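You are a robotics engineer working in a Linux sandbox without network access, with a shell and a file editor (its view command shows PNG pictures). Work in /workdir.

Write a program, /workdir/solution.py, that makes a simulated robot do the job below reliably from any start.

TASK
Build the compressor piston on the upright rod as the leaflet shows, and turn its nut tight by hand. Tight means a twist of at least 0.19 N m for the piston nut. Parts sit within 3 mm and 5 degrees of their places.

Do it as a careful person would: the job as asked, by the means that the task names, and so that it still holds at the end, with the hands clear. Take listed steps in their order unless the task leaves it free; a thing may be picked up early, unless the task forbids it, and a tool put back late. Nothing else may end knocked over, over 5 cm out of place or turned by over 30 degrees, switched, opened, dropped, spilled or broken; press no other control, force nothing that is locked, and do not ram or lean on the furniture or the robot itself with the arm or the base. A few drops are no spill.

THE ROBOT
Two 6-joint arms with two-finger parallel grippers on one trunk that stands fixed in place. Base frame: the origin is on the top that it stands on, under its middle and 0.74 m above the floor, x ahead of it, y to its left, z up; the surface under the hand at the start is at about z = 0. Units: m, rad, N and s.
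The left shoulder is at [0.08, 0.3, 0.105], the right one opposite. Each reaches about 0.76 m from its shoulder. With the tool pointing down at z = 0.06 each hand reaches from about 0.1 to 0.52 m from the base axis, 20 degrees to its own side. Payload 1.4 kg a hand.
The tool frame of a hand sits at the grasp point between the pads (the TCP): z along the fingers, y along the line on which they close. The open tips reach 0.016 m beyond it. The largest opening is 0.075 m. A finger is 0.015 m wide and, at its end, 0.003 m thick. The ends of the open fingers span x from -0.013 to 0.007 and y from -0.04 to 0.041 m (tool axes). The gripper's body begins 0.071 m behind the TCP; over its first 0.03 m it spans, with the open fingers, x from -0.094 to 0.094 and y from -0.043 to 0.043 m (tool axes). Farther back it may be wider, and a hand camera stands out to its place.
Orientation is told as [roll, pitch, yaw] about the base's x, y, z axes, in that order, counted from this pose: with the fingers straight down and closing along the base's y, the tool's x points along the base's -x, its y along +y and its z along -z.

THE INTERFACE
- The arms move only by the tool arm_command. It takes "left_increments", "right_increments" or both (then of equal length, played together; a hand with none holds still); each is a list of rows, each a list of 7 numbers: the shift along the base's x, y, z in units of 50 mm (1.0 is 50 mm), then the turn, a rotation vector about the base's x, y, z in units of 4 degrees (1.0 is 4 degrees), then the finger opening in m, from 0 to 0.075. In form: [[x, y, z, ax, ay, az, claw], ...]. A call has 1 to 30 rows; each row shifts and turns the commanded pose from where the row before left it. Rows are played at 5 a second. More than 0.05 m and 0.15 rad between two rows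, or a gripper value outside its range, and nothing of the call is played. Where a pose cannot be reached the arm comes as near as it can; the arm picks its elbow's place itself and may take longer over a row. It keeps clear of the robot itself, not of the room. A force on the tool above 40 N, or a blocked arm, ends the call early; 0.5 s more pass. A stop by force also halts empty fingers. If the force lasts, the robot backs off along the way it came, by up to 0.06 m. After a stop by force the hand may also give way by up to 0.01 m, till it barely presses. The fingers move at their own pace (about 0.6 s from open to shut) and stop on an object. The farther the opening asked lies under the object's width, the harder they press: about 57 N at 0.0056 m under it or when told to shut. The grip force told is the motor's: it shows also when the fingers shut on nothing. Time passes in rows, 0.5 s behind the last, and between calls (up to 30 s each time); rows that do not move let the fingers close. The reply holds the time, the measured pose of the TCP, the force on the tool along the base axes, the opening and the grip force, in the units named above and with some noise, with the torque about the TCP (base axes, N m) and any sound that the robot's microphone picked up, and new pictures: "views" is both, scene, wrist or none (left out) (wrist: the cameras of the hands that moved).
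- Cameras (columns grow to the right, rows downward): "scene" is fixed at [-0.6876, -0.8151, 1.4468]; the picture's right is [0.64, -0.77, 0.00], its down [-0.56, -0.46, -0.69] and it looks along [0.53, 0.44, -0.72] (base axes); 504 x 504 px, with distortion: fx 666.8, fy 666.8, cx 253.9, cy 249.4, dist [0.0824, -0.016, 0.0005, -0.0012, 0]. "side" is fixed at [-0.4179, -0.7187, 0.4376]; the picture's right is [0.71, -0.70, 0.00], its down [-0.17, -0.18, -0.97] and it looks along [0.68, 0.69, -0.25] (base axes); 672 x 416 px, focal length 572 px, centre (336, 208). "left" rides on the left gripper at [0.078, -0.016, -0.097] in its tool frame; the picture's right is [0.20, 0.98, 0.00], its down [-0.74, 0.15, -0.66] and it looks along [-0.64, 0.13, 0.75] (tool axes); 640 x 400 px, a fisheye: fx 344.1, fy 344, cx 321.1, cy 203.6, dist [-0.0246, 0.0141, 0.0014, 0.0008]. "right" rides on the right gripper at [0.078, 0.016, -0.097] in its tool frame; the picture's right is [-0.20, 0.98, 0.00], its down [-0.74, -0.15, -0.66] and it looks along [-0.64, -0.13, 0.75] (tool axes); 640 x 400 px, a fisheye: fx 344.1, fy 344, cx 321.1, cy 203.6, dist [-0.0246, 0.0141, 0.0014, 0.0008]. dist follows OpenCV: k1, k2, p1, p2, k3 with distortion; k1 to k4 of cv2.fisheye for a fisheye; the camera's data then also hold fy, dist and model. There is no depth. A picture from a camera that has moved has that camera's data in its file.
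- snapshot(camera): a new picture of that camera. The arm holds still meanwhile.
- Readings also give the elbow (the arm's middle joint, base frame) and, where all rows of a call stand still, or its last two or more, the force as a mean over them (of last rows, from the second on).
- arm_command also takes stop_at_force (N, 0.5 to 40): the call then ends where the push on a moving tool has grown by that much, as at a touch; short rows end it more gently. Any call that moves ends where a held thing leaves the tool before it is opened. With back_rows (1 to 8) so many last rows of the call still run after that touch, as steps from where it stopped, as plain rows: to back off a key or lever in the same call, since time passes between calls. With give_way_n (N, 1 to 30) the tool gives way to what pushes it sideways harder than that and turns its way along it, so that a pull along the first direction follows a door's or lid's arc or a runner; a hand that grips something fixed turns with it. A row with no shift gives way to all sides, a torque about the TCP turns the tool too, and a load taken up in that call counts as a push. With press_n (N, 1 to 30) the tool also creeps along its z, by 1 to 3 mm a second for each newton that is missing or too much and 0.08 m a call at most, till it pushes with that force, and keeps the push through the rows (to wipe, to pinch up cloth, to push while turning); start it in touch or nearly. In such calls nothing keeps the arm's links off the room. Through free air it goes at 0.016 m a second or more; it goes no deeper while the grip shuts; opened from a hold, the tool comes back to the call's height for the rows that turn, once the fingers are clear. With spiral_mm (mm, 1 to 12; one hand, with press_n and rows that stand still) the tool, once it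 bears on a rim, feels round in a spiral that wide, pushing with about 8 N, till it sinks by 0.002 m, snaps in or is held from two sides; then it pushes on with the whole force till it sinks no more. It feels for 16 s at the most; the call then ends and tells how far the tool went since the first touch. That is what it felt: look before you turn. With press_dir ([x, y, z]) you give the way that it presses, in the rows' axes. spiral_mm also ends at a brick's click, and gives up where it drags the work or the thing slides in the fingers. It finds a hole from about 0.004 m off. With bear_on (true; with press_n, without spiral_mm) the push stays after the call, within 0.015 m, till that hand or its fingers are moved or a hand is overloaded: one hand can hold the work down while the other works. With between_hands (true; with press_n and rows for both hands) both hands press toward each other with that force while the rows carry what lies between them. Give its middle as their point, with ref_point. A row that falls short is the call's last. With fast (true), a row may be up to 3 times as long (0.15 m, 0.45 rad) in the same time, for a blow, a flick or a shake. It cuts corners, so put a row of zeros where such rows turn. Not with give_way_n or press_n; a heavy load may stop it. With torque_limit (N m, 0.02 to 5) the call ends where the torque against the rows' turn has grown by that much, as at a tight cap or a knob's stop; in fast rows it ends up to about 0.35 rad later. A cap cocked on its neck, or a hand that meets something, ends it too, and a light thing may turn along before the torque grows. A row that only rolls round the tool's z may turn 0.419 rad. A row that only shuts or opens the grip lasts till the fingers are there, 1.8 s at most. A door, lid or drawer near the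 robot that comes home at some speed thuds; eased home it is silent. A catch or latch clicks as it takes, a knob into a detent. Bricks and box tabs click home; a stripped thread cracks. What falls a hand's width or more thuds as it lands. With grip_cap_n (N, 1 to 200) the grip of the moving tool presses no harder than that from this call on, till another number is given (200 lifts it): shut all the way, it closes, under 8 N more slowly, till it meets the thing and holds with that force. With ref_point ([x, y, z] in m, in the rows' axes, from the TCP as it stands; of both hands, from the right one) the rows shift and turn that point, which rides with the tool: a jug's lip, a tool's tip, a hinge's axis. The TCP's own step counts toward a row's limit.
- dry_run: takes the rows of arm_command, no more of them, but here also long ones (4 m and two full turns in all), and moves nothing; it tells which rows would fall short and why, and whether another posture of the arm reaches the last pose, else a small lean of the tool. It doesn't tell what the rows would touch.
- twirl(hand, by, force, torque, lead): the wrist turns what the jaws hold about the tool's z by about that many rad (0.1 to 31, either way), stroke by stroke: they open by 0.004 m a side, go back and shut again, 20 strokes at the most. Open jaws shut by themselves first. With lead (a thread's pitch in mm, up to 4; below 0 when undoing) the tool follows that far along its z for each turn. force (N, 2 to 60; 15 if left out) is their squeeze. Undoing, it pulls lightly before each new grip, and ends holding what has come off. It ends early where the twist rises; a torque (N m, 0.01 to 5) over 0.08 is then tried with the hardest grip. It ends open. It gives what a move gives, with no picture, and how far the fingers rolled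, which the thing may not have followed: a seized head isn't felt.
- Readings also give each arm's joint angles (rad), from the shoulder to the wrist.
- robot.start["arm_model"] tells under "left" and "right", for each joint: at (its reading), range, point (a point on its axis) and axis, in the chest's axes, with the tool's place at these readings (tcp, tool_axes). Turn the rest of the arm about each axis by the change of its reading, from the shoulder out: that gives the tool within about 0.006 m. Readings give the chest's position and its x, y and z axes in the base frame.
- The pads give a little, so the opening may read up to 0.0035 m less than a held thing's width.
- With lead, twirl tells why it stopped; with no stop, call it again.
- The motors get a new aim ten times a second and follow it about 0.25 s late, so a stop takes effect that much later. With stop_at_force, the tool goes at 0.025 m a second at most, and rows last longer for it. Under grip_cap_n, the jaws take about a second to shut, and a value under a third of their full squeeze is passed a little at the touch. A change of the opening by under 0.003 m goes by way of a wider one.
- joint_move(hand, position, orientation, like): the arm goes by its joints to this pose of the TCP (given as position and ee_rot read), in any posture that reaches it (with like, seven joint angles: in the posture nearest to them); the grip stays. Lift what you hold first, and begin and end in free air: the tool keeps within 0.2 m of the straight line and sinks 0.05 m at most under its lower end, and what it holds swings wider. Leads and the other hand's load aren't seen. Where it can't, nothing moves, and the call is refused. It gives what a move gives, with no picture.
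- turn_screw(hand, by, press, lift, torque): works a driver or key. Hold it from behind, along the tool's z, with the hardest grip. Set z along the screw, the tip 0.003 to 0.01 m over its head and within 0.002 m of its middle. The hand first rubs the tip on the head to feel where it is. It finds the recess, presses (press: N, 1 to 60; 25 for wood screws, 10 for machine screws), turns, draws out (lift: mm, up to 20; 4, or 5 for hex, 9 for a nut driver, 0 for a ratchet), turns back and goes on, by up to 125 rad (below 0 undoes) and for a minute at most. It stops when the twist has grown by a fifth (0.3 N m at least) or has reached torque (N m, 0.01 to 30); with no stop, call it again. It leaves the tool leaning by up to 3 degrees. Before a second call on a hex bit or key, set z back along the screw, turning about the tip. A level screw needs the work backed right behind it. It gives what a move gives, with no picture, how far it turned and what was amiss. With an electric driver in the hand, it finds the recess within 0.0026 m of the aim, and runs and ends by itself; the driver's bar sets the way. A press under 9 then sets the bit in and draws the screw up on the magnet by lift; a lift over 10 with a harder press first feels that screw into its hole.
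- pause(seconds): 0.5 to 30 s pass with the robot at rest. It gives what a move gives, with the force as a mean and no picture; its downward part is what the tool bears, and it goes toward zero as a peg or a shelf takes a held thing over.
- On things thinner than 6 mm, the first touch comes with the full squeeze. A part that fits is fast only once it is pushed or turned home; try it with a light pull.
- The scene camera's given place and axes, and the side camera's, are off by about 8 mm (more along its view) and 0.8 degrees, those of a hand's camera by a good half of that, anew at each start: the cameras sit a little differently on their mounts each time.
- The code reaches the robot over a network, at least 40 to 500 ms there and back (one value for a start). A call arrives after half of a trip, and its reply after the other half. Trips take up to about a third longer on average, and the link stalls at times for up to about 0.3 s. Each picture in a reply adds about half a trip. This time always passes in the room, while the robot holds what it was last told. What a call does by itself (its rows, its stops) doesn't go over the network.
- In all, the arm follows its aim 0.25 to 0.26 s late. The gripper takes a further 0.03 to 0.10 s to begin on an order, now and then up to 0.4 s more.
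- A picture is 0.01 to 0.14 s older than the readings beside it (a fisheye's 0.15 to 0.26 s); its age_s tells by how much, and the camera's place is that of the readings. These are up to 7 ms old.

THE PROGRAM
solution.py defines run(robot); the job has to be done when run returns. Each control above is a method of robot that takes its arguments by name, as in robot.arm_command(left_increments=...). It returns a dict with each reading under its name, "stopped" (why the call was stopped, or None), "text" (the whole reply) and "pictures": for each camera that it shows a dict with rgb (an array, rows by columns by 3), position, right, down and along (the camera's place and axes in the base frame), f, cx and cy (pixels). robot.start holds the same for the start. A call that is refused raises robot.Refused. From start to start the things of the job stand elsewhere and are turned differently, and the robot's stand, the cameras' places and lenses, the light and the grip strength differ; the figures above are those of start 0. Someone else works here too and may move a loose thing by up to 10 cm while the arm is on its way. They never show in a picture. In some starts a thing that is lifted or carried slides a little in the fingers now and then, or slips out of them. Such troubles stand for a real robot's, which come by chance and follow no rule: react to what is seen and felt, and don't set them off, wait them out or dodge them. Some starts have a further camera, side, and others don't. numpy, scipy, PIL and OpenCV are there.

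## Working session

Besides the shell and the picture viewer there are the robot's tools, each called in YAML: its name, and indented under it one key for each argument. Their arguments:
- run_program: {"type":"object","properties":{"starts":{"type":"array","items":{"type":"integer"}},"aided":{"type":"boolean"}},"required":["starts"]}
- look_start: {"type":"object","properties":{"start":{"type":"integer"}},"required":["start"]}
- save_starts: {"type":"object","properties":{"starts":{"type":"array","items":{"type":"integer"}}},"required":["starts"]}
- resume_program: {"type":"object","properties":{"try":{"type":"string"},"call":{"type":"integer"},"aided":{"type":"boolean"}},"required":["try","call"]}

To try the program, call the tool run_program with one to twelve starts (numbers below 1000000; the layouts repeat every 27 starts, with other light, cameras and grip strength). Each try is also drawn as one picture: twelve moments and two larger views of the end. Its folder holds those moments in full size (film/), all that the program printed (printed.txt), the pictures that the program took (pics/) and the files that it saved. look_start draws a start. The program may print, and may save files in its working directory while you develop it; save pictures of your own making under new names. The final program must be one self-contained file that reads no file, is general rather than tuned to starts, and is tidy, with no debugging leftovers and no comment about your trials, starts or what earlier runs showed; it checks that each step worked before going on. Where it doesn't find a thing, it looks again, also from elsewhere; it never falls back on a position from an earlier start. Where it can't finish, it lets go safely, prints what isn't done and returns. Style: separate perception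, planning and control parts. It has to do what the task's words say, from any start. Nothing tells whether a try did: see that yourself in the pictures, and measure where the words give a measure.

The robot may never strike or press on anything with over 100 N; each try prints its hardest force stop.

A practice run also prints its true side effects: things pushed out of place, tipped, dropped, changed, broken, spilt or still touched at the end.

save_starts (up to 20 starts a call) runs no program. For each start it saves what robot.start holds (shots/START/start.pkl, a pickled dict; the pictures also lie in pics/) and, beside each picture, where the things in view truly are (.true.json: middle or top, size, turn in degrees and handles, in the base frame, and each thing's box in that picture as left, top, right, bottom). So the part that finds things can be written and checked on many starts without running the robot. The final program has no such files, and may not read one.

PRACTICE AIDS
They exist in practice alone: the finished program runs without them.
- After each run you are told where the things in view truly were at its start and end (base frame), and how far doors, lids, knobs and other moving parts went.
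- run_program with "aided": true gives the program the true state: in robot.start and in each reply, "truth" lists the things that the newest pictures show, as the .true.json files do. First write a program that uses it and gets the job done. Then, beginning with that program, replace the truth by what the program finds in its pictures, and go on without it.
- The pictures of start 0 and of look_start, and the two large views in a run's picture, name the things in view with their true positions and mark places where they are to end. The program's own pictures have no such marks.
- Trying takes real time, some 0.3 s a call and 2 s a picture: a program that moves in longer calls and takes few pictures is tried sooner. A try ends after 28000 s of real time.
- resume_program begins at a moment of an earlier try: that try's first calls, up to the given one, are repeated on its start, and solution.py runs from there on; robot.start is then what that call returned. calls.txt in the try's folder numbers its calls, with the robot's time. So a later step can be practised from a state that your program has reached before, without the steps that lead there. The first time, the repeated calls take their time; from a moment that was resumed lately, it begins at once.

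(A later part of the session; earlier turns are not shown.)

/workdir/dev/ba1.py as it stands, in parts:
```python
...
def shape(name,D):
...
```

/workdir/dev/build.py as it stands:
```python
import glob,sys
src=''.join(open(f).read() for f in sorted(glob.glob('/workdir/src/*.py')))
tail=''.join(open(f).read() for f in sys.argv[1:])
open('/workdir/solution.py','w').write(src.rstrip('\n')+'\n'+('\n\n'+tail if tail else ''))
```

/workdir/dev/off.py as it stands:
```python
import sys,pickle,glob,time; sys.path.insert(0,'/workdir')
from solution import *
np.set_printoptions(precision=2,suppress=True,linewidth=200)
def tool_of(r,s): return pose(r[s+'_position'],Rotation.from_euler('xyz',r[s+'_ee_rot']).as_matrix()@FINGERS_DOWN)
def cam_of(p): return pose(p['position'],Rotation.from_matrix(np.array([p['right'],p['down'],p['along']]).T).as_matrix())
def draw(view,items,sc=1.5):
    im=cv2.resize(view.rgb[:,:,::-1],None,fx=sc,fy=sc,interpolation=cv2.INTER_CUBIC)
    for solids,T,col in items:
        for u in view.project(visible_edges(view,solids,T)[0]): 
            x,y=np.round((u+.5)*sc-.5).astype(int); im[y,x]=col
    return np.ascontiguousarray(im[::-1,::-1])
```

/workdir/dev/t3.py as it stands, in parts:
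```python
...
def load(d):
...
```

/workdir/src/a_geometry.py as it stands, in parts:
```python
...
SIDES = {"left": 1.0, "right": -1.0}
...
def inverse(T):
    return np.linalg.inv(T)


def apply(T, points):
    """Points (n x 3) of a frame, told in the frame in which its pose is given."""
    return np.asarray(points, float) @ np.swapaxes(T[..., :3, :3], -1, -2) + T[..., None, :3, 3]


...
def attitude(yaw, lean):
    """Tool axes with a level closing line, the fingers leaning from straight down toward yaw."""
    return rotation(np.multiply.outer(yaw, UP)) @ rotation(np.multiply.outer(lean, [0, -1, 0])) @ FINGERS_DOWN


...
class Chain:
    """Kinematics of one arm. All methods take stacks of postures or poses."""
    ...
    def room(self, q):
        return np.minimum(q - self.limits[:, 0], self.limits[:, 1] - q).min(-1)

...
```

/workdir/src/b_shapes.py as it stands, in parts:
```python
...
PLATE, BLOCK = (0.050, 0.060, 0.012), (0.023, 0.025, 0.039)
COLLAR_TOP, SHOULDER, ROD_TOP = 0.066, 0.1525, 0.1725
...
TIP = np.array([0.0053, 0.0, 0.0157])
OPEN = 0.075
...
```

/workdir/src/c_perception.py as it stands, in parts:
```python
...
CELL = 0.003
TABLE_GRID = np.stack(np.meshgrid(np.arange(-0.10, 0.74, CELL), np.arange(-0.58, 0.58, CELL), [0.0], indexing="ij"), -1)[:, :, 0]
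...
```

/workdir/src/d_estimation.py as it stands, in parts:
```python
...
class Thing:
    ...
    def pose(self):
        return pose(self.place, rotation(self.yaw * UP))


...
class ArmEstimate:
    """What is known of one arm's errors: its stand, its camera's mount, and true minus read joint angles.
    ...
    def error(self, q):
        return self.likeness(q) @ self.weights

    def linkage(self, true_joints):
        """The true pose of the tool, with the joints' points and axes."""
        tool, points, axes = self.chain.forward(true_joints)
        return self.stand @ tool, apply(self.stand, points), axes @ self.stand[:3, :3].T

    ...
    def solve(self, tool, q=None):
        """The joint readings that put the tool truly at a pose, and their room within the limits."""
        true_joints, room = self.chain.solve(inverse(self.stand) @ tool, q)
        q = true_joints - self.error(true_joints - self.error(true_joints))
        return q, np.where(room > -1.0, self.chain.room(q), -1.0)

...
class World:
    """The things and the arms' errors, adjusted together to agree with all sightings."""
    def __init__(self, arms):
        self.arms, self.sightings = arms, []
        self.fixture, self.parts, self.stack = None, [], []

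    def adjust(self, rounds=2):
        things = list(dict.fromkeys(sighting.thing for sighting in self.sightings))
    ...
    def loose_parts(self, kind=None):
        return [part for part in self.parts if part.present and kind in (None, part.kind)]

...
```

```bash
cd /workdir; cat > src/e_planning.py <<'E'
# =============================================================================================
# Planning
# =============================================================================================

def finger_balls(side, opening):
    """Points on both fingers, as rows of x, y, z and radius in the tool frame."""
    rows = []
    for z in np.linspace(TIP[2], -0.058, 7):
        thick = np.interp(z, [-0.05, -0.012, TIP[2]], [0.025, 0.0075, 0.003])
        far = np.interp(z, [-0.06, -0.042, TIP[2]], [-0.075, -0.049, -0.008])
        rows += [(x, sign * (opening / 2 + y), z, 0.0) for sign in (1, -1)
                 for x, y in ((TIP[0], 0.0), (TIP[0], thick), (far / 2, thick), (far, thick / 2))]
    return np.array(rows) * [1, SIDES[side], 1, 1]


def body_balls(side):
    """Balls that fill the gripper's body, its wrist and its camera."""
    rows = [(x, y, -0.068, 0.008) for x in np.linspace(-0.087, -0.001, 9) for y in np.linspace(-0.036, 0.036, 7)]
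    rows += [(x, y, -0.083, 0.018) for x in (-0.077, -0.044, -0.011) for y in (-0.026, 0.0, 0.026)]
    rows += [(-0.044, 0.0, z, 0.033) for z in (-0.12, -0.15, -0.18)]
    rows += [(0.078, -0.016, -0.097, 0.018), (0.05, -0.016, -0.112, 0.012), (0.022, -0.012, -0.125, 0.012)]
    return np.array(rows) * [1, SIDES[side], 1, 1]


def link_balls(points):
    """Balls along the upper arm and the forearm, from the points on the joints' axes."""
    shares = np.linspace(0.0, 1.0, 7)[:, None]
    upper, fore = (points[..., None, i, :] * (1 - shares) + points[..., None, i + 1, :] * shares for i in (1, 2))
    centres = np.concatenate([upper, fore, points[..., 4:5, :]], -2)
    return np.concatenate([centres, np.full(centres.shape[:-1] + (1,), 0.04)], -1)


def placed(T, balls):
    centres = apply(T, balls[:, :3])
    return np.concatenate([centres, np.broadcast_to(balls[:, 3:], centres.shape[:-1] + (1,))], -1)


def gap_between(balls, others):
    apart = np.linalg.norm(balls[..., :, None, :3] - others[..., None, :, :3], axis=-1)
    return (apart - balls[..., :, None, 3] - others[..., None, :, 3]).min((-1, -2))


def gap_to_column(balls, across, top):
    """The least gap between balls and a column, given their level distance from its wall."""
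    above = balls[..., 2] - top
    outside = np.hypot(np.maximum(across, 0.0), np.maximum(above, 0.0))
    return (outside + np.minimum(np.maximum(across, above), 0.0) - balls[..., 3]).min(-1)


class Scene:
    """The obstacles for one arm: all that is known on the table, and the other arm where it stands."""
    LEAFLET_HEIGHT, BOUNDS = 0.27, 0.04

    def __init__(self, world, side, other_joints, without=None):
        self.world, self.side, self.arm = world, side, world.arms[side]
        other_side = next(name for name in SIDES if name != side)
        tool, points, _ = world.arms[other_side].linkage(other_joints)
        self.other = np.vstack([link_balls(points), placed(tool, body_balls(other_side)[63:]),
                                placed(tool, finger_balls(other_side, OPEN)[::6] + [0, 0, 0, 0.015])])
        self.columns = [(np.zeros(3), 0.06, 0.12), (np.array([-0.04, 0.0, 0.0]), 0.05, 0.7)]
        self.columns += [(arm.chain.base, 0.06, 0.04) for arm in world.arms.values()]
        self.columns += [(part.place, part.kind.radius, part.kind.height) for part in world.loose_parts() if part is not without]
        if world.fixture:
            self.columns += [(world.fixture.place, radius, top) for radius, top in
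                             ((0.026 if world.stack else 0.016, world.stack_top), (0.007, SHOULDER), (0.0055, ROD_TOP))]

    def gap_to_things(self, balls):
        gaps = [gap_to_column(balls, np.linalg.norm(balls[..., :2] - place[:2], axis=-1) - radius, top)
                for place, radius, top in self.columns]
        if self.world.fixture:
            local = np.abs(apply(inverse(self.world.fixture.pose), balls[..., :3])[..., :2])
            for box in (PLATE, (BLOCK[0] + 0.008, *BLOCK[1:])):
                beyond = local - box[:2]
                across = np.linalg.norm(np.maximum(beyond, 0.0), axis=-1) + np.minimum(beyond.max(-1), 0.0)
                gaps.append(gap_to_column(balls, across, box[2]))
        cells = np.clip(np.round((balls[..., :2] - TABLE_GRID[0, 0, :2]) / CELL).astype(int), 0, np.array(TABLE_GRID.shape[:2]) - 1)
        gaps.append(gap_to_column(balls, self.world.leaflet_distance[cells[..., 0], cells[..., 1]], self.LEAFLET_HEIGHT))
        return np.min(gaps, 0)

    def clearance(self, q, opening=None, load=None):
        """The least gap around the arm in each posture. With no opening, the fingers are left out."""
        tool, points, _ = self.arm.linkage(q + self.arm.error(q))
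        body, links = placed(tool, body_balls(self.side)), link_balls(points)
        gaps = [(body[..., 2] - body[..., 3]).min(-1), self.gap_to_things(links[..., 3:, :]) - 0.01,
                gap_between(links, self.other) - 0.02]
        hand, coarse = body, body[..., 63:, :]
        if opening is not None:
            fingers = placed(tool, finger_balls(self.side, opening))
            hand, coarse = np.concatenate([hand, fingers], -2), np.concatenate([coarse, fingers[..., ::3, :]], -2)
        if load is not None:
            held = placed(tool, load)
            hand, coarse = np.concatenate([hand, held], -2), np.concatenate([coarse, held], -2)
        trunk = np.array([[*self.arm.chain.base[:2], z, 0.045] for z in (0.03, 0.07)])
        gaps += [self.gap_to_things(hand), gap_between(coarse, self.other) - 0.02,
                 gap_between(coarse, trunk) - 0.005, gap_between(coarse, links[..., :5, :]) - 0.005]
        return np.minimum(np.min(gaps, 0), self.BOUNDS)


E
python - <<'E'
s=open('/workdir/src/d_estimation.py').read()
s=s.replace("""        self.fixture, self.parts, self.stack = None, [], []
""","""        self.fixture, self.parts, self.stack = None, [], []
        self.leaflet_distance = np.ones(TABLE_GRID.shape[:2])
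""")
open('/workdir/src/d_estimation.py','w').write(s)
E
python dev/build.py; cat > dev/t10.py <<'E'
from off import *
import re
L=pickle.load(open('shots/0/start.pkl','rb')); arms={s:ArmEstimate(Chain(L['arm_model'][s],pose(L['chest position'])),np.eye(4)) for s in SIDES}
w=World(arms); S=Scene(w,'left',arms['right'].chain.home)
for lean,dy,z,t in pickle.load(open('runs/006_start0/dry.pkl','rb')):
    m=re.search(r'\(row (\d+): (.{14})',t)
    if not m or 'arm would' not in m.group(2): continue
    n=int(m.group(1)); T=pose([[0.42-0.01*(k-1),.3,z] for k in (n-3,n-2,n-1,n)],attitude(dy,lean)); q,room=arms['left'].solve(T)
    print(lean,dy,z,n,S.clearance(q,OPEN)*1000,room[-1].round(2))
E
python dev/t10.py
```

```text
0 0 0.02 21 [31.25 21.51 11.83  2.25] 0.63
0 0 0.08 25 [ 9.99  3.05 -3.51 -9.53] 0.31
0 0.5 0.02 27 [11.18  5.05 -0.06 -3.89] 0.45
0 0.5 0.08 29 [15.65 10.94  6.93  1.49] 0.21
0 1.0 0.02 26 [36.98 28.25 18.99  9.48] 0.45
0 1.0 0.08 27 [20.46 11.11  2.   -6.73] 0.23
0 -0.5 0.02 22 [25.59 16.21  6.99 -1.98] 0.6
0 -0.5 0.08 26 [  7.68   1.19  -4.81 -10.14] 0.28
0.3 0 0.02 18 [36.43 26.71 17.06  7.49] 0.52
0.3 0 0.08 21 [19.01 11.08  3.7  -2.92] 0.53
0.3 0.5 0.02 25 [17.28 11.8   7.33  4.05] 0.36
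0.3 0.5 0.08 29 [12.63  9.07  4.29 -1.62] 0.23
0.3 1.0 0.02 25 [37.74 27.75 17.77  7.79] 0.39
0.3 1.0 0.08 26 [23.48 13.95  4.61 -4.42] 0.26
0.3 -0.5 0.02 20 [27.38 18.42  9.73  1.43] 0.47
0.3 -0.5 0.08 23 [13.84  7.47  2.01 -2.48] 0.44
0.6 0 0.02 17 [36.52 27.16 18.11  9.65] 0.3
0.6 0 0.08 17 [30.01 20.26 10.57  0.98] 0.53
0.6 0.5 0.02 21 [38.02 34.08 27.11 20.72] 0.28
0.6 0.5 0.08 27 [4.11 1.92 0.92 0.2 ] 0.25
0.6 1.0 0.02 24 [36.27 27.46 17.8   8.2 ] 0.35
0.6 1.0 0.08 25 [29.96 20.68 11.66  3.02] 0.2
0.6 -0.5 0.02 20 [23.07 15.08  7.88  2.06] 0.3
0.6 -0.5 0.08 19 [25.31 16.52  8.03 -0.04] 0.54
0.73 0 0.02 19 [ 10.76   0.95  -8.81 -17.73] 0.17
0.73 0 0.08 16 [35.72 25.88 16.08  6.34] 0.44
0.73 0.5 0.02 21 [22.27 22.27 22.27 16.51] 0.22
0.73 0.5 0.08 26 [ 4.64  1.06 -1.5  -3.06] 0.22
0.73 1.0 0.02 25 [22.27 14.98  6.97 -2.01] 0.31
0.73 1.0 0.08 24 [39.18 29.97 20.98 12.31] 0.18
0.73 -0.5 0.02 20 [17.75  9.03  0.62 -7.37] 0.23
0.73 -0.5 0.08 18 [31.26 22.25 13.45  4.96] 0.48
```

```bash
cd /workdir && ls && ls src dev && wc -l src/*.py && cat src/a_geometry.py src/b_shapes.py
```

```text
dev
pics
runs
shots
solution.py
src
start0
dev:
ba0.py
ba1.py
base.py
build.py
cam.py
errm.py
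exp1.py
exp2.py
exp3.py
fing.py
fing2.py
fing3.pkl
fing3.py
fsets.pkl
kin.py
m_scene_0.png
m_scene_12.png
m_side_0.png
m_side_12.png
mont.py
o.txt
o0.txt
o1.txt
off.py
poses004.pkl
poses004b.pkl
prof
shapes.py
st.py
t.png
t1.py
t10.py
t2.png
t3.py
t4.py
t5.py
t6.pkl
t6.py
t7.py
t8.py
t9.py
tile.py
w_start0.pkl
w_start1.pkl
w_start10.pkl
w_start11.pkl
w_start12.pkl
w_start14.pkl
w_start17.pkl
w_start2.pkl
w_start3.pkl
w_start4.pkl
w_start5.pkl
w_start8.pkl

src:
a_geometry.py
b_shapes.py
c_perception.py
d_estimation.py
e_planning.py
  140 src/a_geometry.py
  145 src/b_shapes.py
  308 src/c_perception.py
  230 src/d_estimation.py
   98 src/e_planning.py
  921 total
"""Builds the compressor piston on its upright rod and turns the nut tight by hand.

The file has five parts: geometry, perception (what a picture shows), estimation (where things
and hands truly are), planning (grips and paths) and control (moves and the job itself).
Lengths are in m, angles in rad, poses are 4 x 4 matrices in the base frame.
"""
from dataclasses import dataclass, field

import cv2
import numpy as np
from scipy.spatial.transform import Rotation

# =============================================================================================
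# Geometry
# =============================================================================================

UP = np.array([0.0, 0.0, 1.0])
FINGERS_DOWN = np.diag([-1.0, 1.0, -1.0])
SIDES = {"left": 1.0, "right": -1.0}


def rotation(vector):
    """Rotation matrices of rotation vectors, for any leading shape."""
    vector = np.asarray(vector, float)
    return Rotation.from_rotvec(vector.reshape(-1, 3)).as_matrix().reshape(vector.shape + (3,))


def rotation_vector(matrix):
    return Rotation.from_matrix(matrix.reshape(-1, 3, 3)).as_rotvec().reshape(matrix.shape[:-1])


def pose(position=(0.0, 0.0, 0.0), axes=np.eye(3)):
    position, axes = np.asarray(position, float), np.asarray(axes, float)
    out = np.zeros(np.broadcast_shapes(position.shape[:-1], axes.shape[:-2]) + (4, 4))
    out[..., :3, :3], out[..., :3, 3], out[..., 3, 3] = axes, position, 1.0
    return out


def inverse(T):
    return np.linalg.inv(T)


def apply(T, points):
    """Points (n x 3) of a frame, told in the frame in which its pose is given."""
    return np.asarray(points, float) @ np.swapaxes(T[..., :3, :3], -1, -2) + T[..., None, :3, 3]


def nudged(T, step):
    """The pose shifted by step[:3] and turned about its own origin by step[3:]."""
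    step = np.asarray(step, float)
    return pose(T[..., :3, 3] + step[..., :3], rotation(step[..., 3:]) @ T[..., :3, :3])


def shifted(T, shift):
    return pose(T[..., :3, 3] + shift, T[..., :3, :3])


def difference(T, start):
    """The step that nudges start into T."""
    turn = T[..., :3, :3] @ np.swapaxes(start[..., :3, :3], -1, -2)
    return np.concatenate([T[..., :3, 3] - start[..., :3, 3], rotation_vector(turn)], -1)


def heading(yaw):
    return np.stack([np.cos(yaw), np.sin(yaw), 0.0 * yaw], -1)


def attitude(yaw, lean):
    """Tool axes with a level closing line, the fingers leaning from straight down toward yaw."""
    return rotation(np.multiply.outer(yaw, UP)) @ rotation(np.multiply.outer(lean, [0, -1, 0])) @ FINGERS_DOWN


def yaw_of(tool):
    return np.arctan2(-tool[..., 0, 1], tool[..., 1, 1])


def wrapped(angle, period=2 * np.pi):
    return (angle + period / 2) % period - period / 2


def tilt_of(T):
    return np.arccos(np.clip(T[2, 2], -1.0, 1.0))


class Chain:
    """Kinematics of one arm. All methods take stacks of postures or poses."""

    def __init__(self, model, chest):
        self.used = [i for i, axis in enumerate(model["axis"]) if np.any(axis)]
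        self.home = np.array(model["at"])[self.used]
        self.limits = np.array(model["range"])[self.used]
        self.points = apply(chest, np.array(model["point"])[self.used])
        axes = np.array(model["axis"])[self.used] @ chest[:3, :3].T
        self.axes = axes / np.linalg.norm(axes, axis=1, keepdims=True)
        self.tool = chest @ pose(model["tcp"], Rotation.from_matrix(np.transpose(model["tool_axes"])).as_matrix())
        self.base = self.points[0] * [1, 1, 0]

    def forward(self, q):
        """The tool's pose, and a point on each joint's axis with that axis."""
        turns = rotation((q - self.home)[..., None] * self.axes)
        links = pose(self.points - np.einsum("...ij,...j->...i", turns, self.points), turns)
        T, points, axes = np.eye(4), [], []
        for i in range(6):
            T = T @ links[..., i, :, :]
            points.append(T[..., :3, :3] @ self.points[i] + T[..., :3, 3])
            axes.append(T[..., :3, :3] @ self.axes[i])
        return T @ self.tool, np.stack(points, -2), np.stack(axes, -2)

    @staticmethod
    def jacobian(points, axes, at):
        return np.swapaxes(np.concatenate([np.cross(axes, at[..., None, :] - points), axes], -1), -1, -2)

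    def solve(self, T, q=None):
        """Joint angles for poses, and how far these stay inside their limits (negative: no way)."""
        if q is None:
            q = np.tile(self.home, T.shape[:-2] + (1,))
            q[..., 0] += self.axes[0, 2] * self.bearing(T[..., :3, 3] - 0.08 * T[..., :3, 2])
        q = np.broadcast_to(q, T.shape[:-2] + (6,)).copy()
        for _ in range(30):
            now, points, axes = self.forward(q)
            error = difference(T, now)
            missed = np.abs(error).max(-1) > 2e-5
            if not missed.any():
                break
            J = self.jacobian(points, axes, now[..., :3, 3])
            Jt = np.swapaxes(J, -1, -2)
            step = np.linalg.solve(Jt @ J + 2e-5 * np.eye(6), Jt @ error[..., None])[..., 0]
            q += step / np.maximum(1.0, np.abs(step).max(-1, keepdims=True) / 0.35)
        return q, np.where(missed, -1.0, self.room(q))

    def room(self, q):
        return np.minimum(q - self.limits[:, 0], self.limits[:, 1] - q).min(-1)

    def bearing(self, point):
        return np.arctan2(point[..., 1] - self.base[1], point[..., 0] - self.base[0])

    def radius(self, point):
        return np.hypot(point[..., 0] - self.base[0], point[..., 1] - self.base[1])


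# ---- Shapes of the things, each in its own frame: z up its axis, the origin on its underside ----

SKIN = 0.0004


def sight_span(points, sight, low, high):
    """The stretch (as fractions) of each line of sight that lies between two heights."""
    rise = np.where(np.abs(sight[:, 2]) < 1e-9, 1e-9, sight[:, 2])
    a, b = (low + SKIN - points[:, 2]) / rise, (high - SKIN - points[:, 2]) / rise
    return np.maximum(np.minimum(a, b), 0.0), np.minimum(np.maximum(a, b), 1.0)


def circle(radius, height, count):
    around = heading(np.arange(count) * 2 * np.pi / count)
    return radius * around + height * UP, np.cross(UP, around)


def segment(a, b, spacing):
    length = np.linalg.norm(b - a)
    count = max(1, int(round(length / spacing)))
    return a + np.outer((np.arange(count) + 0.5) / count, b - a), np.tile((b - a) / length, (count, 1))


@dataclass
class Tube:
    """An upright cylinder with an optional bore; rims tells which of its two ends show an edge."""
    radius: float
    low: float
    high: float
    bore: float = 0.0
    rims: tuple = (True, True)
    bevel: float = 0.0003
    at: tuple = (0.0, 0.0, 0.0)

    def hides(self, points, eye):
        sight, flat = eye - points, (points - self.at)[:, :2]
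        first, last = sight_span(points, sight, self.low, self.high)
        nearest = -(flat * sight[:, :2]).sum(1) / ((sight[:, :2] ** 2).sum(1) + 1e-12)
        spans = np.stack([first, last, np.clip(nearest, first, last)])
        off_axis = np.linalg.norm(flat + spans[..., None] * sight[:, :2], axis=-1)
        return (last > first) & (off_axis[2] < self.radius - SKIN) & (off_axis[:2].max(0) > self.bore + SKIN)

    def edges(self, eye, spacing):
        found = []
        radii = [self.radius - self.bevel] + [self.bore + self.bevel] * (self.bore > 0)
        for height, shown in zip((self.low + self.bevel, self.high - self.bevel), self.rims):
            found += [circle(r, height, max(10, int(2 * np.pi * r / spacing))) for r in radii if shown]
        dx, dy, _ = eye - self.at
        if np.hypot(dx, dy) > self.radius and self.high - self.low > 0.002:
            for sign in (1, -1):
                foot = self.radius * heading(np.arctan2(dy, dx) + sign * np.arccos(self.radius / np.hypot(dx, dy)))
                found.append(segment(foot + self.low * UP, foot + self.high * UP, spacing))
        return [(points + self.at, along) for points, along in found]


@dataclass
class Prism:
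    """An upright convex prism, its corners counter-clockwise."""
    corners: np.ndarray
    low: float
    high: float

    def hides(self, points, eye):
        sight = eye - points
        first, last = sight_span(points, sight, self.low, self.high)
        for a, b in zip(self.corners, np.roll(self.corners, -1, 0)):
            out = np.cross(b - a, UP) / np.linalg.norm(b - a)
            rate = sight @ out
            cut = -((points - a) @ out + SKIN) / np.where(np.abs(rate) < 1e-12, 1e-12, rate)
            first, last = np.where(rate < 0, np.maximum(first, cut), first), np.where(rate < 0, last, np.minimum(last, cut))
        return last > first

    def edges(self, eye, spacing):
        low, high = self.corners + self.low * UP, self.corners + self.high * UP
        pairs = [*zip(low, np.roll(low, 1, 0)), *zip(high, np.roll(high, 1, 0)), *zip(low, high)]
        return [segment(a, b, spacing) for a, b in pairs]


def rectangle(half_x, half_y):
    return np.array([[1, 1, 0], [-1, 1, 0], [-1, -1, 0], [1, -1, 0]]) * [half_x, half_y, 0]


def hidden_by(solids, points, eye):
    return np.any([solid.hides(points, eye) for solid in solids], 0)


@dataclass(eq=False)
class Kind:
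    """A sort of part. Its colour is told against the table's, as log(red / green, green / blue, green)."""
    name: str
    form: str
    solids: list
    colour: tuple
    height: float
    grip_width: float
    grip_height: float

    @property
    def radius(self):
        return 0.014 if self.form == "nut" else self.solids[0].radius


def carrier(name, colour, flange, height):
    solids = [Tube(0.025, 0.0, flange, 0.020, bevel=0.0003), Tube(0.020, 0.0, height, 0.0071, (False, True))]
    return Kind(name, "disc", solids, colour, height, 0.040, max(flange + 0.0015, height - 0.010))


def ring(name, colour, height):
    return Kind(name, "ring", [Tube(0.026, 0.0, height, 0.0203)], colour, height, 0.052, max(0.0012, height - 0.010))


TALL = carrier("tall carrier", (0.89, 0.30, -0.60), 0.006, 0.020)
SHORT = carrier("short carrier", (0.17, 0.25, 0.42), 0.005, 0.0133)
RIDER = ring("rider band", (0.25, 0.44, 0.30), 0.014)
SEAL = ring("sealing ring", (0.14, 0.20, -0.45), 0.008)
BREAKER = ring("breaker ring", (0.35, 0.78, 0.15), 0.008)
END_PLATE = Kind("end plate", "disc", [Tube(0.025, 0.0, 0.009, 0.0071)], (0.18, 0.23, -0.30), 0.009, 0.050, 0.0012)
NUT = Kind("piston nut", "nut",
           [Prism(0.0136 * heading(np.arange(6) * np.pi / 3), 0.0004, 0.0126), Tube(0.0066, 0.0129, 0.013, rims=(False, True))],
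           (0.15, 0.19, 0.0), 0.013, 0.024, 0.003)
LEAFLET_ORDER = [TALL, RIDER, SHORT, SEAL, SHORT, SEAL, SHORT, BREAKER, TALL, RIDER, END_PLATE, NUT]
KINDS = [TALL, SHORT, RIDER, SEAL, BREAKER, END_PLATE, NUT]

PLATE, BLOCK = (0.050, 0.060, 0.012), (0.023, 0.025, 0.039)
COLLAR_TOP, SHOULDER, ROD_TOP = 0.066, 0.1525, 0.1725
ROD = [Tube(0.00675, COLLAR_TOP, SHOULDER, rims=(False, True)), Tube(0.0053, SHOULDER, ROD_TOP, rims=(False, True))]
FIXTURE = [Prism(rectangle(*PLATE[:2]), 0.0, PLATE[2]), Prism(rectangle(*BLOCK[:2]), PLATE[2], BLOCK[2]),
           Tube(0.0106, BLOCK[2], 0.060, rims=(True, False)), Tube(0.0156, 0.060, COLLAR_TOP), *ROD,
           *[Tube(0.005, 0.012, 0.0125, rims=(False, True), bevel=0.0, at=at) for at in rectangle(0.040, 0.050)]]

# The outline of each finger as the left hand's camera sees it, in the tool frame with y counted
# from the finger's pad. The right hand is the mirror image.
FINGER_OUTLINES = {
    1: 1e-3 * np.array([[5.2, 24.3, -66.4], [4.8, 24.7, -56.3], [6.3, 23.0, -48.6], [6.4, 7.3, -12.2],
                        [6.1, 2.3, 15.7], [4.8, -0.1, 15.3], [-7.9, 0.3, 14.8], [-48.0, 0.3, -42.0]]),
    -1: 1e-3 * np.array([[-43.9, -0.7, -35.4], [-8.3, 0.2, 14.8], [4.8, -0.1, 15.2], [5.2, -2.5, 16.2],
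                         [5.2, -7.4, -11.9], [5.2, -24.7, -54.3], [5.5, -24.5, -62.5], [-19.8, -23.3, -63.4]])}
TIP = np.array([0.0053, 0.0, 0.0157])
OPEN = 0.075


def finger_outlines(side, opening):
    return [(points + [0, sign * opening / 2, 0]) * [1, SIDES[side], 1] for sign, points in FINGER_OUTLINES.items()]
```

```bash
cd /workdir && cat src/c_perception.py
```

```text
# =============================================================================================
# Perception
# =============================================================================================

class Lens:
    """The fisheye of a hand camera, in the camera's own frame."""

    def __init__(self, picture):
        self.focal = np.array([picture["f"], picture.get("fy", picture["f"])])
        self.centre = np.array([picture["cx"], picture["cy"]])
        self.series = np.r_[np.asarray(picture["dist"])[3::-1], 1.0]
        self.size = np.array(picture["rgb"].shape[1::-1])
        flat = (np.stack(np.meshgrid(*map(np.arange, self.size)), -1) - self.centre) / self.focal
        bent = np.linalg.norm(flat, axis=-1, keepdims=True) + 1e-12
        angle = bent
        for _ in range(6):
            angle = bent / np.polyval(self.series, angle ** 2)
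        self.rays = np.concatenate([flat * np.sin(angle) / bent, np.cos(angle)], -1).astype(np.float32)

    def project(self, points):
        off_axis = np.linalg.norm(points[..., :2], axis=-1, keepdims=True) + 1e-12
        angle = np.arctan2(off_axis, points[..., 2:])
        return points[..., :2] / off_axis * angle * np.polyval(self.series, angle ** 2) * self.focal + self.centre


def sample(image, pixels, outside=None):
    u, v = (np.ascontiguousarray(np.atleast_2d(pixels[..., i]), np.float32) for i in (0, 1))
    border = cv2.BORDER_REPLICATE if outside is None else cv2.BORDER_CONSTANT
    values = cv2.remap(image, u, v, cv2.INTER_LINEAR, borderMode=border, borderValue=outside or 0)
    return values.reshape(pixels.shape[:-1] + image.shape[2:])


def tones_of(rgb):
    return np.sqrt(rgb.astype(np.float32) / 255 + 0.02)


def hand_mask(lens, mount, side, opening):
    """1 where the hand does not cover its own camera's picture."""
    covered = np.zeros(lens.size[::-1], np.uint8)

    def pixels(points):
        return np.round(lens.project(apply(inverse(mount), points))).astype(np.int32)

    for outline in finger_outlines(side, opening):
        cv2.fillPoly(covered, [pixels(outline)], 1)
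    span = np.linspace(-1, 1, 9) * (opening / 2 + 0.026)
    root = pixels([[x, y, z] for x in (-0.055, 0.006) for y in span for z in (-0.075, -0.058 + 0.25 * max(0, -x))])
    cv2.fillConvexPoly(covered, cv2.convexHull(root), 1)
    return 1.0 - cv2.dilate(covered, np.ones((5, 5), np.uint8)).astype(np.float32)


@dataclass(eq=False)
class View:
    """A hand camera's picture with the arm's posture and the best guess of the camera's pose."""
    side: str
    lens: Lens
    rgb: np.ndarray
    joints: np.ndarray
    opening: float
    camera: np.ndarray = None
    clear: np.ndarray = None
    tones: np.ndarray = None
    tint: np.ndarray = None
    foreign: np.ndarray = None

    def project(self, points):
        return self.lens.project((points - self.camera[:3, 3]) @ self.camera[:3, :3])

    def develop(self, camera, mount):
        """Works out which pixels show the room, and how each differs from the bare table."""
        self.camera, self.tones = camera, tones_of(self.rgb)
        self.clear = hand_mask(self.lens, mount, self.side, self.opening)
        logs = np.log(cv2.GaussianBlur(self.rgb.astype(np.float32), (0, 0), 0.7) + 8.0)
        small, rays = logs[::4, ::4], self.lens.rays[::4, ::4] @ camera[:3, :3].T
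        ground = camera[:3, 3] + rays * (camera[2, 3] / np.maximum(-rays[..., 2:], 1e-3))
        blue = (small[..., 2] - small[..., 0] > 0.2) & (small[..., 2] - small[..., 1] > 0.1)
        table = blue & (self.clear[::4, ::4] > 0) & (np.linalg.norm(ground - [0.3, 0, 0], axis=-1) < 0.6)
        usual = np.median(small[table], 0) if table.sum() > 50 else np.log([78.0, 98.0, 138.0])
        local = np.broadcast_to(usual, small.shape)
        for _ in range(2):
            weight = (table & (foreignness(small - local) < 0.8)).astype(np.float32)[..., None]
            local = ((cv2.GaussianBlur(small * weight, (0, 0), 6) + 0.02 * usual)
                     / (cv2.GaussianBlur(weight, (0, 0), 6)[..., None] + 0.02))
        self.tint = logs - cv2.resize(local.astype(np.float32), tuple(self.lens.size))
        self.foreign = np.clip(2.0 * foreignness(self.tint) - 1.5, 0.0, 1.0)
        return self


def foreignness(tint):
    """How unlike the table a colour is; about 1 at the bound between table and thing."""
    red, green, blue = np.moveaxis(tint, -1, 0)
    return np.sqrt(((red - blue) / 0.24) ** 2 + ((red + blue - 2 * green) / 0.4) ** 2 + (blue / 0.6) ** 2)


# ---- Fitting a shape's edges to a picture ----

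@dataclass
class Fit:
    """A pose found in one picture. The picture says that rows @ (a step from it) equals rest."""
    pose: np.ndarray
    rows: np.ndarray
    rest: np.ndarray
    support: float
    seen: float


def find_edges(tones, pixels, normals, reach):
    """Offset and strength of the best colour edge along each normal."""
    steps = np.arange(-reach - 1.5, reach + 1.6, 0.5)
    across = normals[:, None, ::-1] * [1, -1]
    line = pixels[:, None] + steps[:, None] * normals[:, None]
    profile = sum(sample(tones, line + side * across) for side in (-1, 0, 1)) / 3
    slope, steps = np.linalg.norm(profile[:, 4:] - profile[:, :-4], axis=-1) / 2, steps[2:-2]
    peak = (slope[:, 1:-1] >= slope[:, :-2]) & (slope[:, 1:-1] >= slope[:, 2:])
    score = np.minimum(slope[:, 1:-1], 0.05 + 0.2 * slope[:, 1:-1]) * peak * np.exp(-(steps[1:-1] / reach) ** 2)
    best, each = score.argmax(1) + 1, np.arange(len(pixels))
    before, top, after = slope[each, best - 1], slope[each, best], slope[each, best + 1]
    fine = np.clip(0.5 * (before - after) / np.minimum(before - 2 * top + after, -1e-9), -0.5, 0.5)
    return steps[best] + 0.5 * fine, top * (score.max(1) > 0)


def fit_edges(view, edges_at, start, spread, reaches, prior=None):
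    """Moves a pose, held near prior by spread, until its edges lie on those of the picture."""
    T, prior = start, start if prior is None else prior
    hold = np.diag(1.0 / np.asarray(spread))
    for reach in reaches:
        points, along, seen = edges_at(T)
        if len(points) < 8:
            return None
        pixels = view.project(points)
        tangents = view.project(points + 1e-4 * along) - pixels
        normals = tangents[:, ::-1] * [-1, 1] / (np.linalg.norm(tangents, axis=1, keepdims=True) + 1e-12)
        offset, strength = find_edges(view.tones, pixels, normals, reach)
        gain = np.stack([((view.project(points + 1e-5 * axis) - pixels) * normals).sum(1) / 1e-5 for axis in np.eye(3)], 1)
        J = np.hstack([gain, np.cross(points - T[:3, 3], gain)])
        trust = np.clip(strength / 0.03 - 0.2, 0.0, 1.0) ** 2
        noise, step = 0.25 + 0.12 * reach, np.zeros(6)
        for slack in (3.0, 2.0, 1.5, 1.0):
            weight = trust / (1 + ((offset - J @ step) / (slack * noise)) ** 2)
            weight = np.sqrt(weight * min(1.0, 30 / len(points))) / noise
            step = np.linalg.lstsq(np.vstack([J * weight[:, None], hold]),
                                   np.r_[offset * weight, hold @ difference(prior, T)], rcond=None)[0]
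        T, offset = nudged(T, step), offset - J @ step
    packed = np.linalg.qr(np.c_[J, offset] * weight[:, None], mode="r")
    return Fit(T, packed[:6, :6], packed[:6, 6], float(np.mean((np.abs(offset) < 1.0) & (strength > 0.012))), seen)


def visible_edges(view, solids, T, blockers=()):
    """Points on a shape's edges that the view should show, their directions, and their share of all."""
    eye = inverse(T)[:3] @ view.camera[:, 3]
    spacing = 2.5 * np.linalg.norm(eye) / view.lens.focal[0]
    points, along = (np.vstack(x) for x in zip(*[edge for solid in solids for edge in solid.edges(eye, spacing)]))
    facing = ~hidden_by(solids, points, eye)
    points, along = apply(T, points[facing]), along[facing] @ T[:3, :3].T
    pixels = view.project(points)
    shown = (sample(view.clear, pixels, 0.0) > 0.99) & np.all((pixels > 3) & (pixels < view.lens.size - 4), 1)
    for others, place in blockers:
        back = inverse(place)
        shown &= ~hidden_by(others, apply(back, points), back[:3] @ view.camera[:, 3])
    return points[shown], along[shown], shown.mean()


def fit_shape(view, solids, start, spread, reach=4.0, blockers=(), prior=None):
    reaches = [r for r in (reach, reach, 0.7 * reach, 0.5 * reach, 0.35 * reach) if r > 2.5] + [2.5, 2.0, 2.0]
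    return fit_edges(view, lambda T: visible_edges(view, solids, T, blockers), start, spread, reaches, prior)


def fit_mount(views, told):
    """The camera's true pose in the tool frame, from the outline of the open fingers."""
    mean = View(views[0].side, views[0].lens, None, None, OPEN, told, tones=np.mean([tones_of(v.rgb) for v in views], 0))
    opening = np.mean([view.opening for view in views])
    points, along = (np.vstack(x) for x in zip(*[segment(a, b, 0.001) for outline in finger_outlines(mean.side, opening)
                                                 for a, b in zip(outline, outline[1:])]))

    def edges_at(T):
        moved = apply(T @ inverse(told), points)
        pixels = mean.project(moved)
        inside = np.all((pixels > 3) & (pixels < mean.lens.size - 4), 1)
        return moved[inside], along[inside], inside.mean()

    shifts = [np.zeros(3)] + [0.005 * sign * axis for axis in np.eye(3) for sign in (1, -1)]
    fits = [fit_edges(mean, edges_at, shifted(told, shift), [0.004] * 3 + [0.007] * 3, (24, 20, 14, 10, 7, 5, 3, 2, 2), told)
            for shift in shifts]
    best = max(fits, key=lambda fit: fit.support)
    return told @ inverse(best.pose) @ told, best.support


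# ---- Finding things on the table ----

CELL = 0.003
TABLE_GRID = np.stack(np.meshgrid(np.arange(-0.10, 0.74, CELL), np.arange(-0.58, 0.58, CELL), [0.0], indexing="ij"), -1)[:, :, 0]
ON_TABLE = [0.02, 0.02, 0.008, 0.04, 0.04, 0.3]


def from_above(view, image, height):
    """An image of the view laid onto the table's grid at a height, and where that is valid."""
    points = TABLE_GRID + height * UP
    pixels = view.project(points)
    sight = view.camera[:3, 3] - points
    distance = np.linalg.norm(sight, axis=-1)
    valid = (sample(view.clear, pixels, 0.0) > 0.99) & (distance < 0.55) & (sight[..., 2] > 0.33 * distance)
    return sample(image, pixels), valid.astype(np.float32)


def band(inner, outer):
    steps = np.arange(-15, 16) * CELL
    radius = np.hypot(*np.meshgrid(steps, steps))
    mask = ((radius >= inner) & (radius <= outer)).astype(np.float32)
    return mask / mask.sum()


def covering(image, valid, mask):
    """The mean of the image under the mask wherever that is laid, and the share of it in view."""
    share = cv2.filter2D(valid, -1, mask)
    return cv2.filter2D(image * valid, -1, mask) / (share + 1e-3), share


def peaks(score, floor):
    cells = np.argwhere((score >= cv2.dilate(score, np.ones((9, 9)))) & (score > floor))
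    return sorted(map(tuple, cells), key=lambda cell: -score[cell])


def part_candidates(view):
    """Forms and places on the table where the picture suggests a part."""
    foreign, valid = from_above(view, view.foreign, 0.007)
    patterns = {"ring": (band(0.021, 0.025), [band(0.0, 0.011), band(0.034, 0.042)]),
                "disc": (band(0.011, 0.023), [band(0.034, 0.042)]),
                "nut": (band(0.005, 0.011), [band(0.020, 0.028)])}
    for form, (body, gaps) in patterns.items():
        score, share = covering(foreign, valid, body)
        score -= np.max([covering(foreign, valid, gap)[0] for gap in gaps], 0)
        for cell in peaks(score * (share > 0.6), 0.45)[:12]:
            yield form, TABLE_GRID[cell]


def silhouette(view, kind, T, blockers=()):
    """The median tint of a part's pixels, and how well they alone stand out from the table."""
    middle = apply(T, [kind.height / 2 * UP])[0]
    reach = 1.7 * kind.radius * view.lens.focal[0] / np.linalg.norm(middle - view.camera[:3, 3])
    u, v = np.meshgrid(*[np.unique(np.clip(np.round(c + np.linspace(-reach, reach, 48)), 0, n - 1).astype(int))
                         for c, n in zip(view.project(middle), view.lens.size)])
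    back = inverse(T) @ view.camera
    far = 0.04 + np.linalg.norm(back[:3, 3])
    inside = hidden_by(kind.solids, apply(back, view.lens.rays[v, u].reshape(-1, 3) * far), back[:3, 3]).reshape(u.shape)
    clear = view.clear[v, u] > 0
    for others, place in blockers:
        back = inverse(place) @ view.camera
        clear &= ~hidden_by(others, apply(back, view.lens.rays[v, u].reshape(-1, 3) * (far - 0.04)), back[:3, 3]).reshape(u.shape)
    around = cv2.dilate(inside.astype(np.uint8), np.ones((3, 3))) == 0
    if (inside & clear).sum() < 12 or (around & clear).sum() < 12:
        return np.zeros(3), 0.0
    foreign = view.foreign[v, u]
    return np.median(view.tint[v, u][inside & clear], 0), foreign[inside & clear].mean() - foreign[around & clear].mean()


def colour_gap(kind, tint):
    colour = np.array(kind.colour)
    spread = np.r_[0.035 + 0.1 * colour[:2], 0.25]
    return np.linalg.norm((np.r_[-np.diff(tint), tint[1]] - colour) / spread)


def fit_on_table(view, kind, place, reach, blockers=()):
    turns = (0.0, 0.35, 0.7) if kind is NUT else (0.0,)
    fits = [fit_shape(view, kind.solids, pose(place, rotation(turn * UP)), ON_TABLE, reach, blockers) for turn in turns]
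    return max(filter(None, fits), key=lambda fit: fit.support, default=None)


def find_parts(view, blockers=()):
    """The parts that a view shows lying on the table, as (kind, fit)."""
    found = []
    for form, place in part_candidates(view):
        for kind in KINDS:
            if kind.form != form or colour_gap(kind, silhouette(view, kind, pose(place), blockers)[0]) > 4.0:
                continue
            fit = fit_on_table(view, kind, place, 4.0, blockers)
            if fit and fit.seen > 0.7:
                tint, contrast = silhouette(view, kind, fit.pose, blockers)
                gap = colour_gap(kind, tint)
                if fit.support > 0.72 and contrast > 0.7 and gap < 3.0:
                    found.append((fit.support + contrast - 0.15 * gap, kind, fit))
    kept = []
    for _, kind, fit in sorted(found, key=lambda entry: -entry[0]):
        if all(np.linalg.norm(fit.pose[:2, 3] - other.pose[:2, 3]) > 0.03 for _, other in kept):
            kept.append((kind, fit))
    return kept


def find_fixture(view):
    """The fit of the green fixture, where the view shows enough of it."""
    red, green, blue = np.moveaxis(view.tint, -1, 0)
    painted, valid = from_above(view, ((green - red > 0.0) & (green - blue > 0.3)).astype(np.float32), PLATE[2])
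    painted, valid, grid = painted[::2, ::2], valid[::2, ::2], TABLE_GRID[::2, ::2]
    evidence = (2 * painted - 1) * valid
    if painted[valid > 0].sum() < 100:
        return None
    steps = np.arange(-18, 19) * 2 * CELL
    offsets = np.stack(np.meshgrid(steps, steps, [0.0], indexing="ij"), -1)[:, :, 0]
    best = (0.0, None)
    for yaw in np.arange(-np.pi / 2, np.pi / 2, np.pi / 24):
        beyond = (np.abs(offsets @ rotation(yaw * UP))[..., :2] - PLATE[:2]).max(-1)
        pattern = np.where(beyond < 0, 1.0, np.where(beyond < 0.02, -1.0, 0.0)).astype(np.float32)
        score = cv2.filter2D(evidence, -1, pattern / np.abs(pattern).sum()) * (grid[..., 0] < 0.5)
        cell = np.unravel_index(score.argmax(), score.shape)
        best = max(best, (score[cell], pose(grid[cell], rotation(yaw * UP))), key=lambda entry: entry[0])
    fit = best[0] > 0.45 and fit_shape(view, FIXTURE, best[1], [0.02, 0.02, 0.008, 0.04, 0.04, 0.2], 10.0)
    return fit if fit and fit.support > 0.72 and fit.seen > 0.5 else None
```

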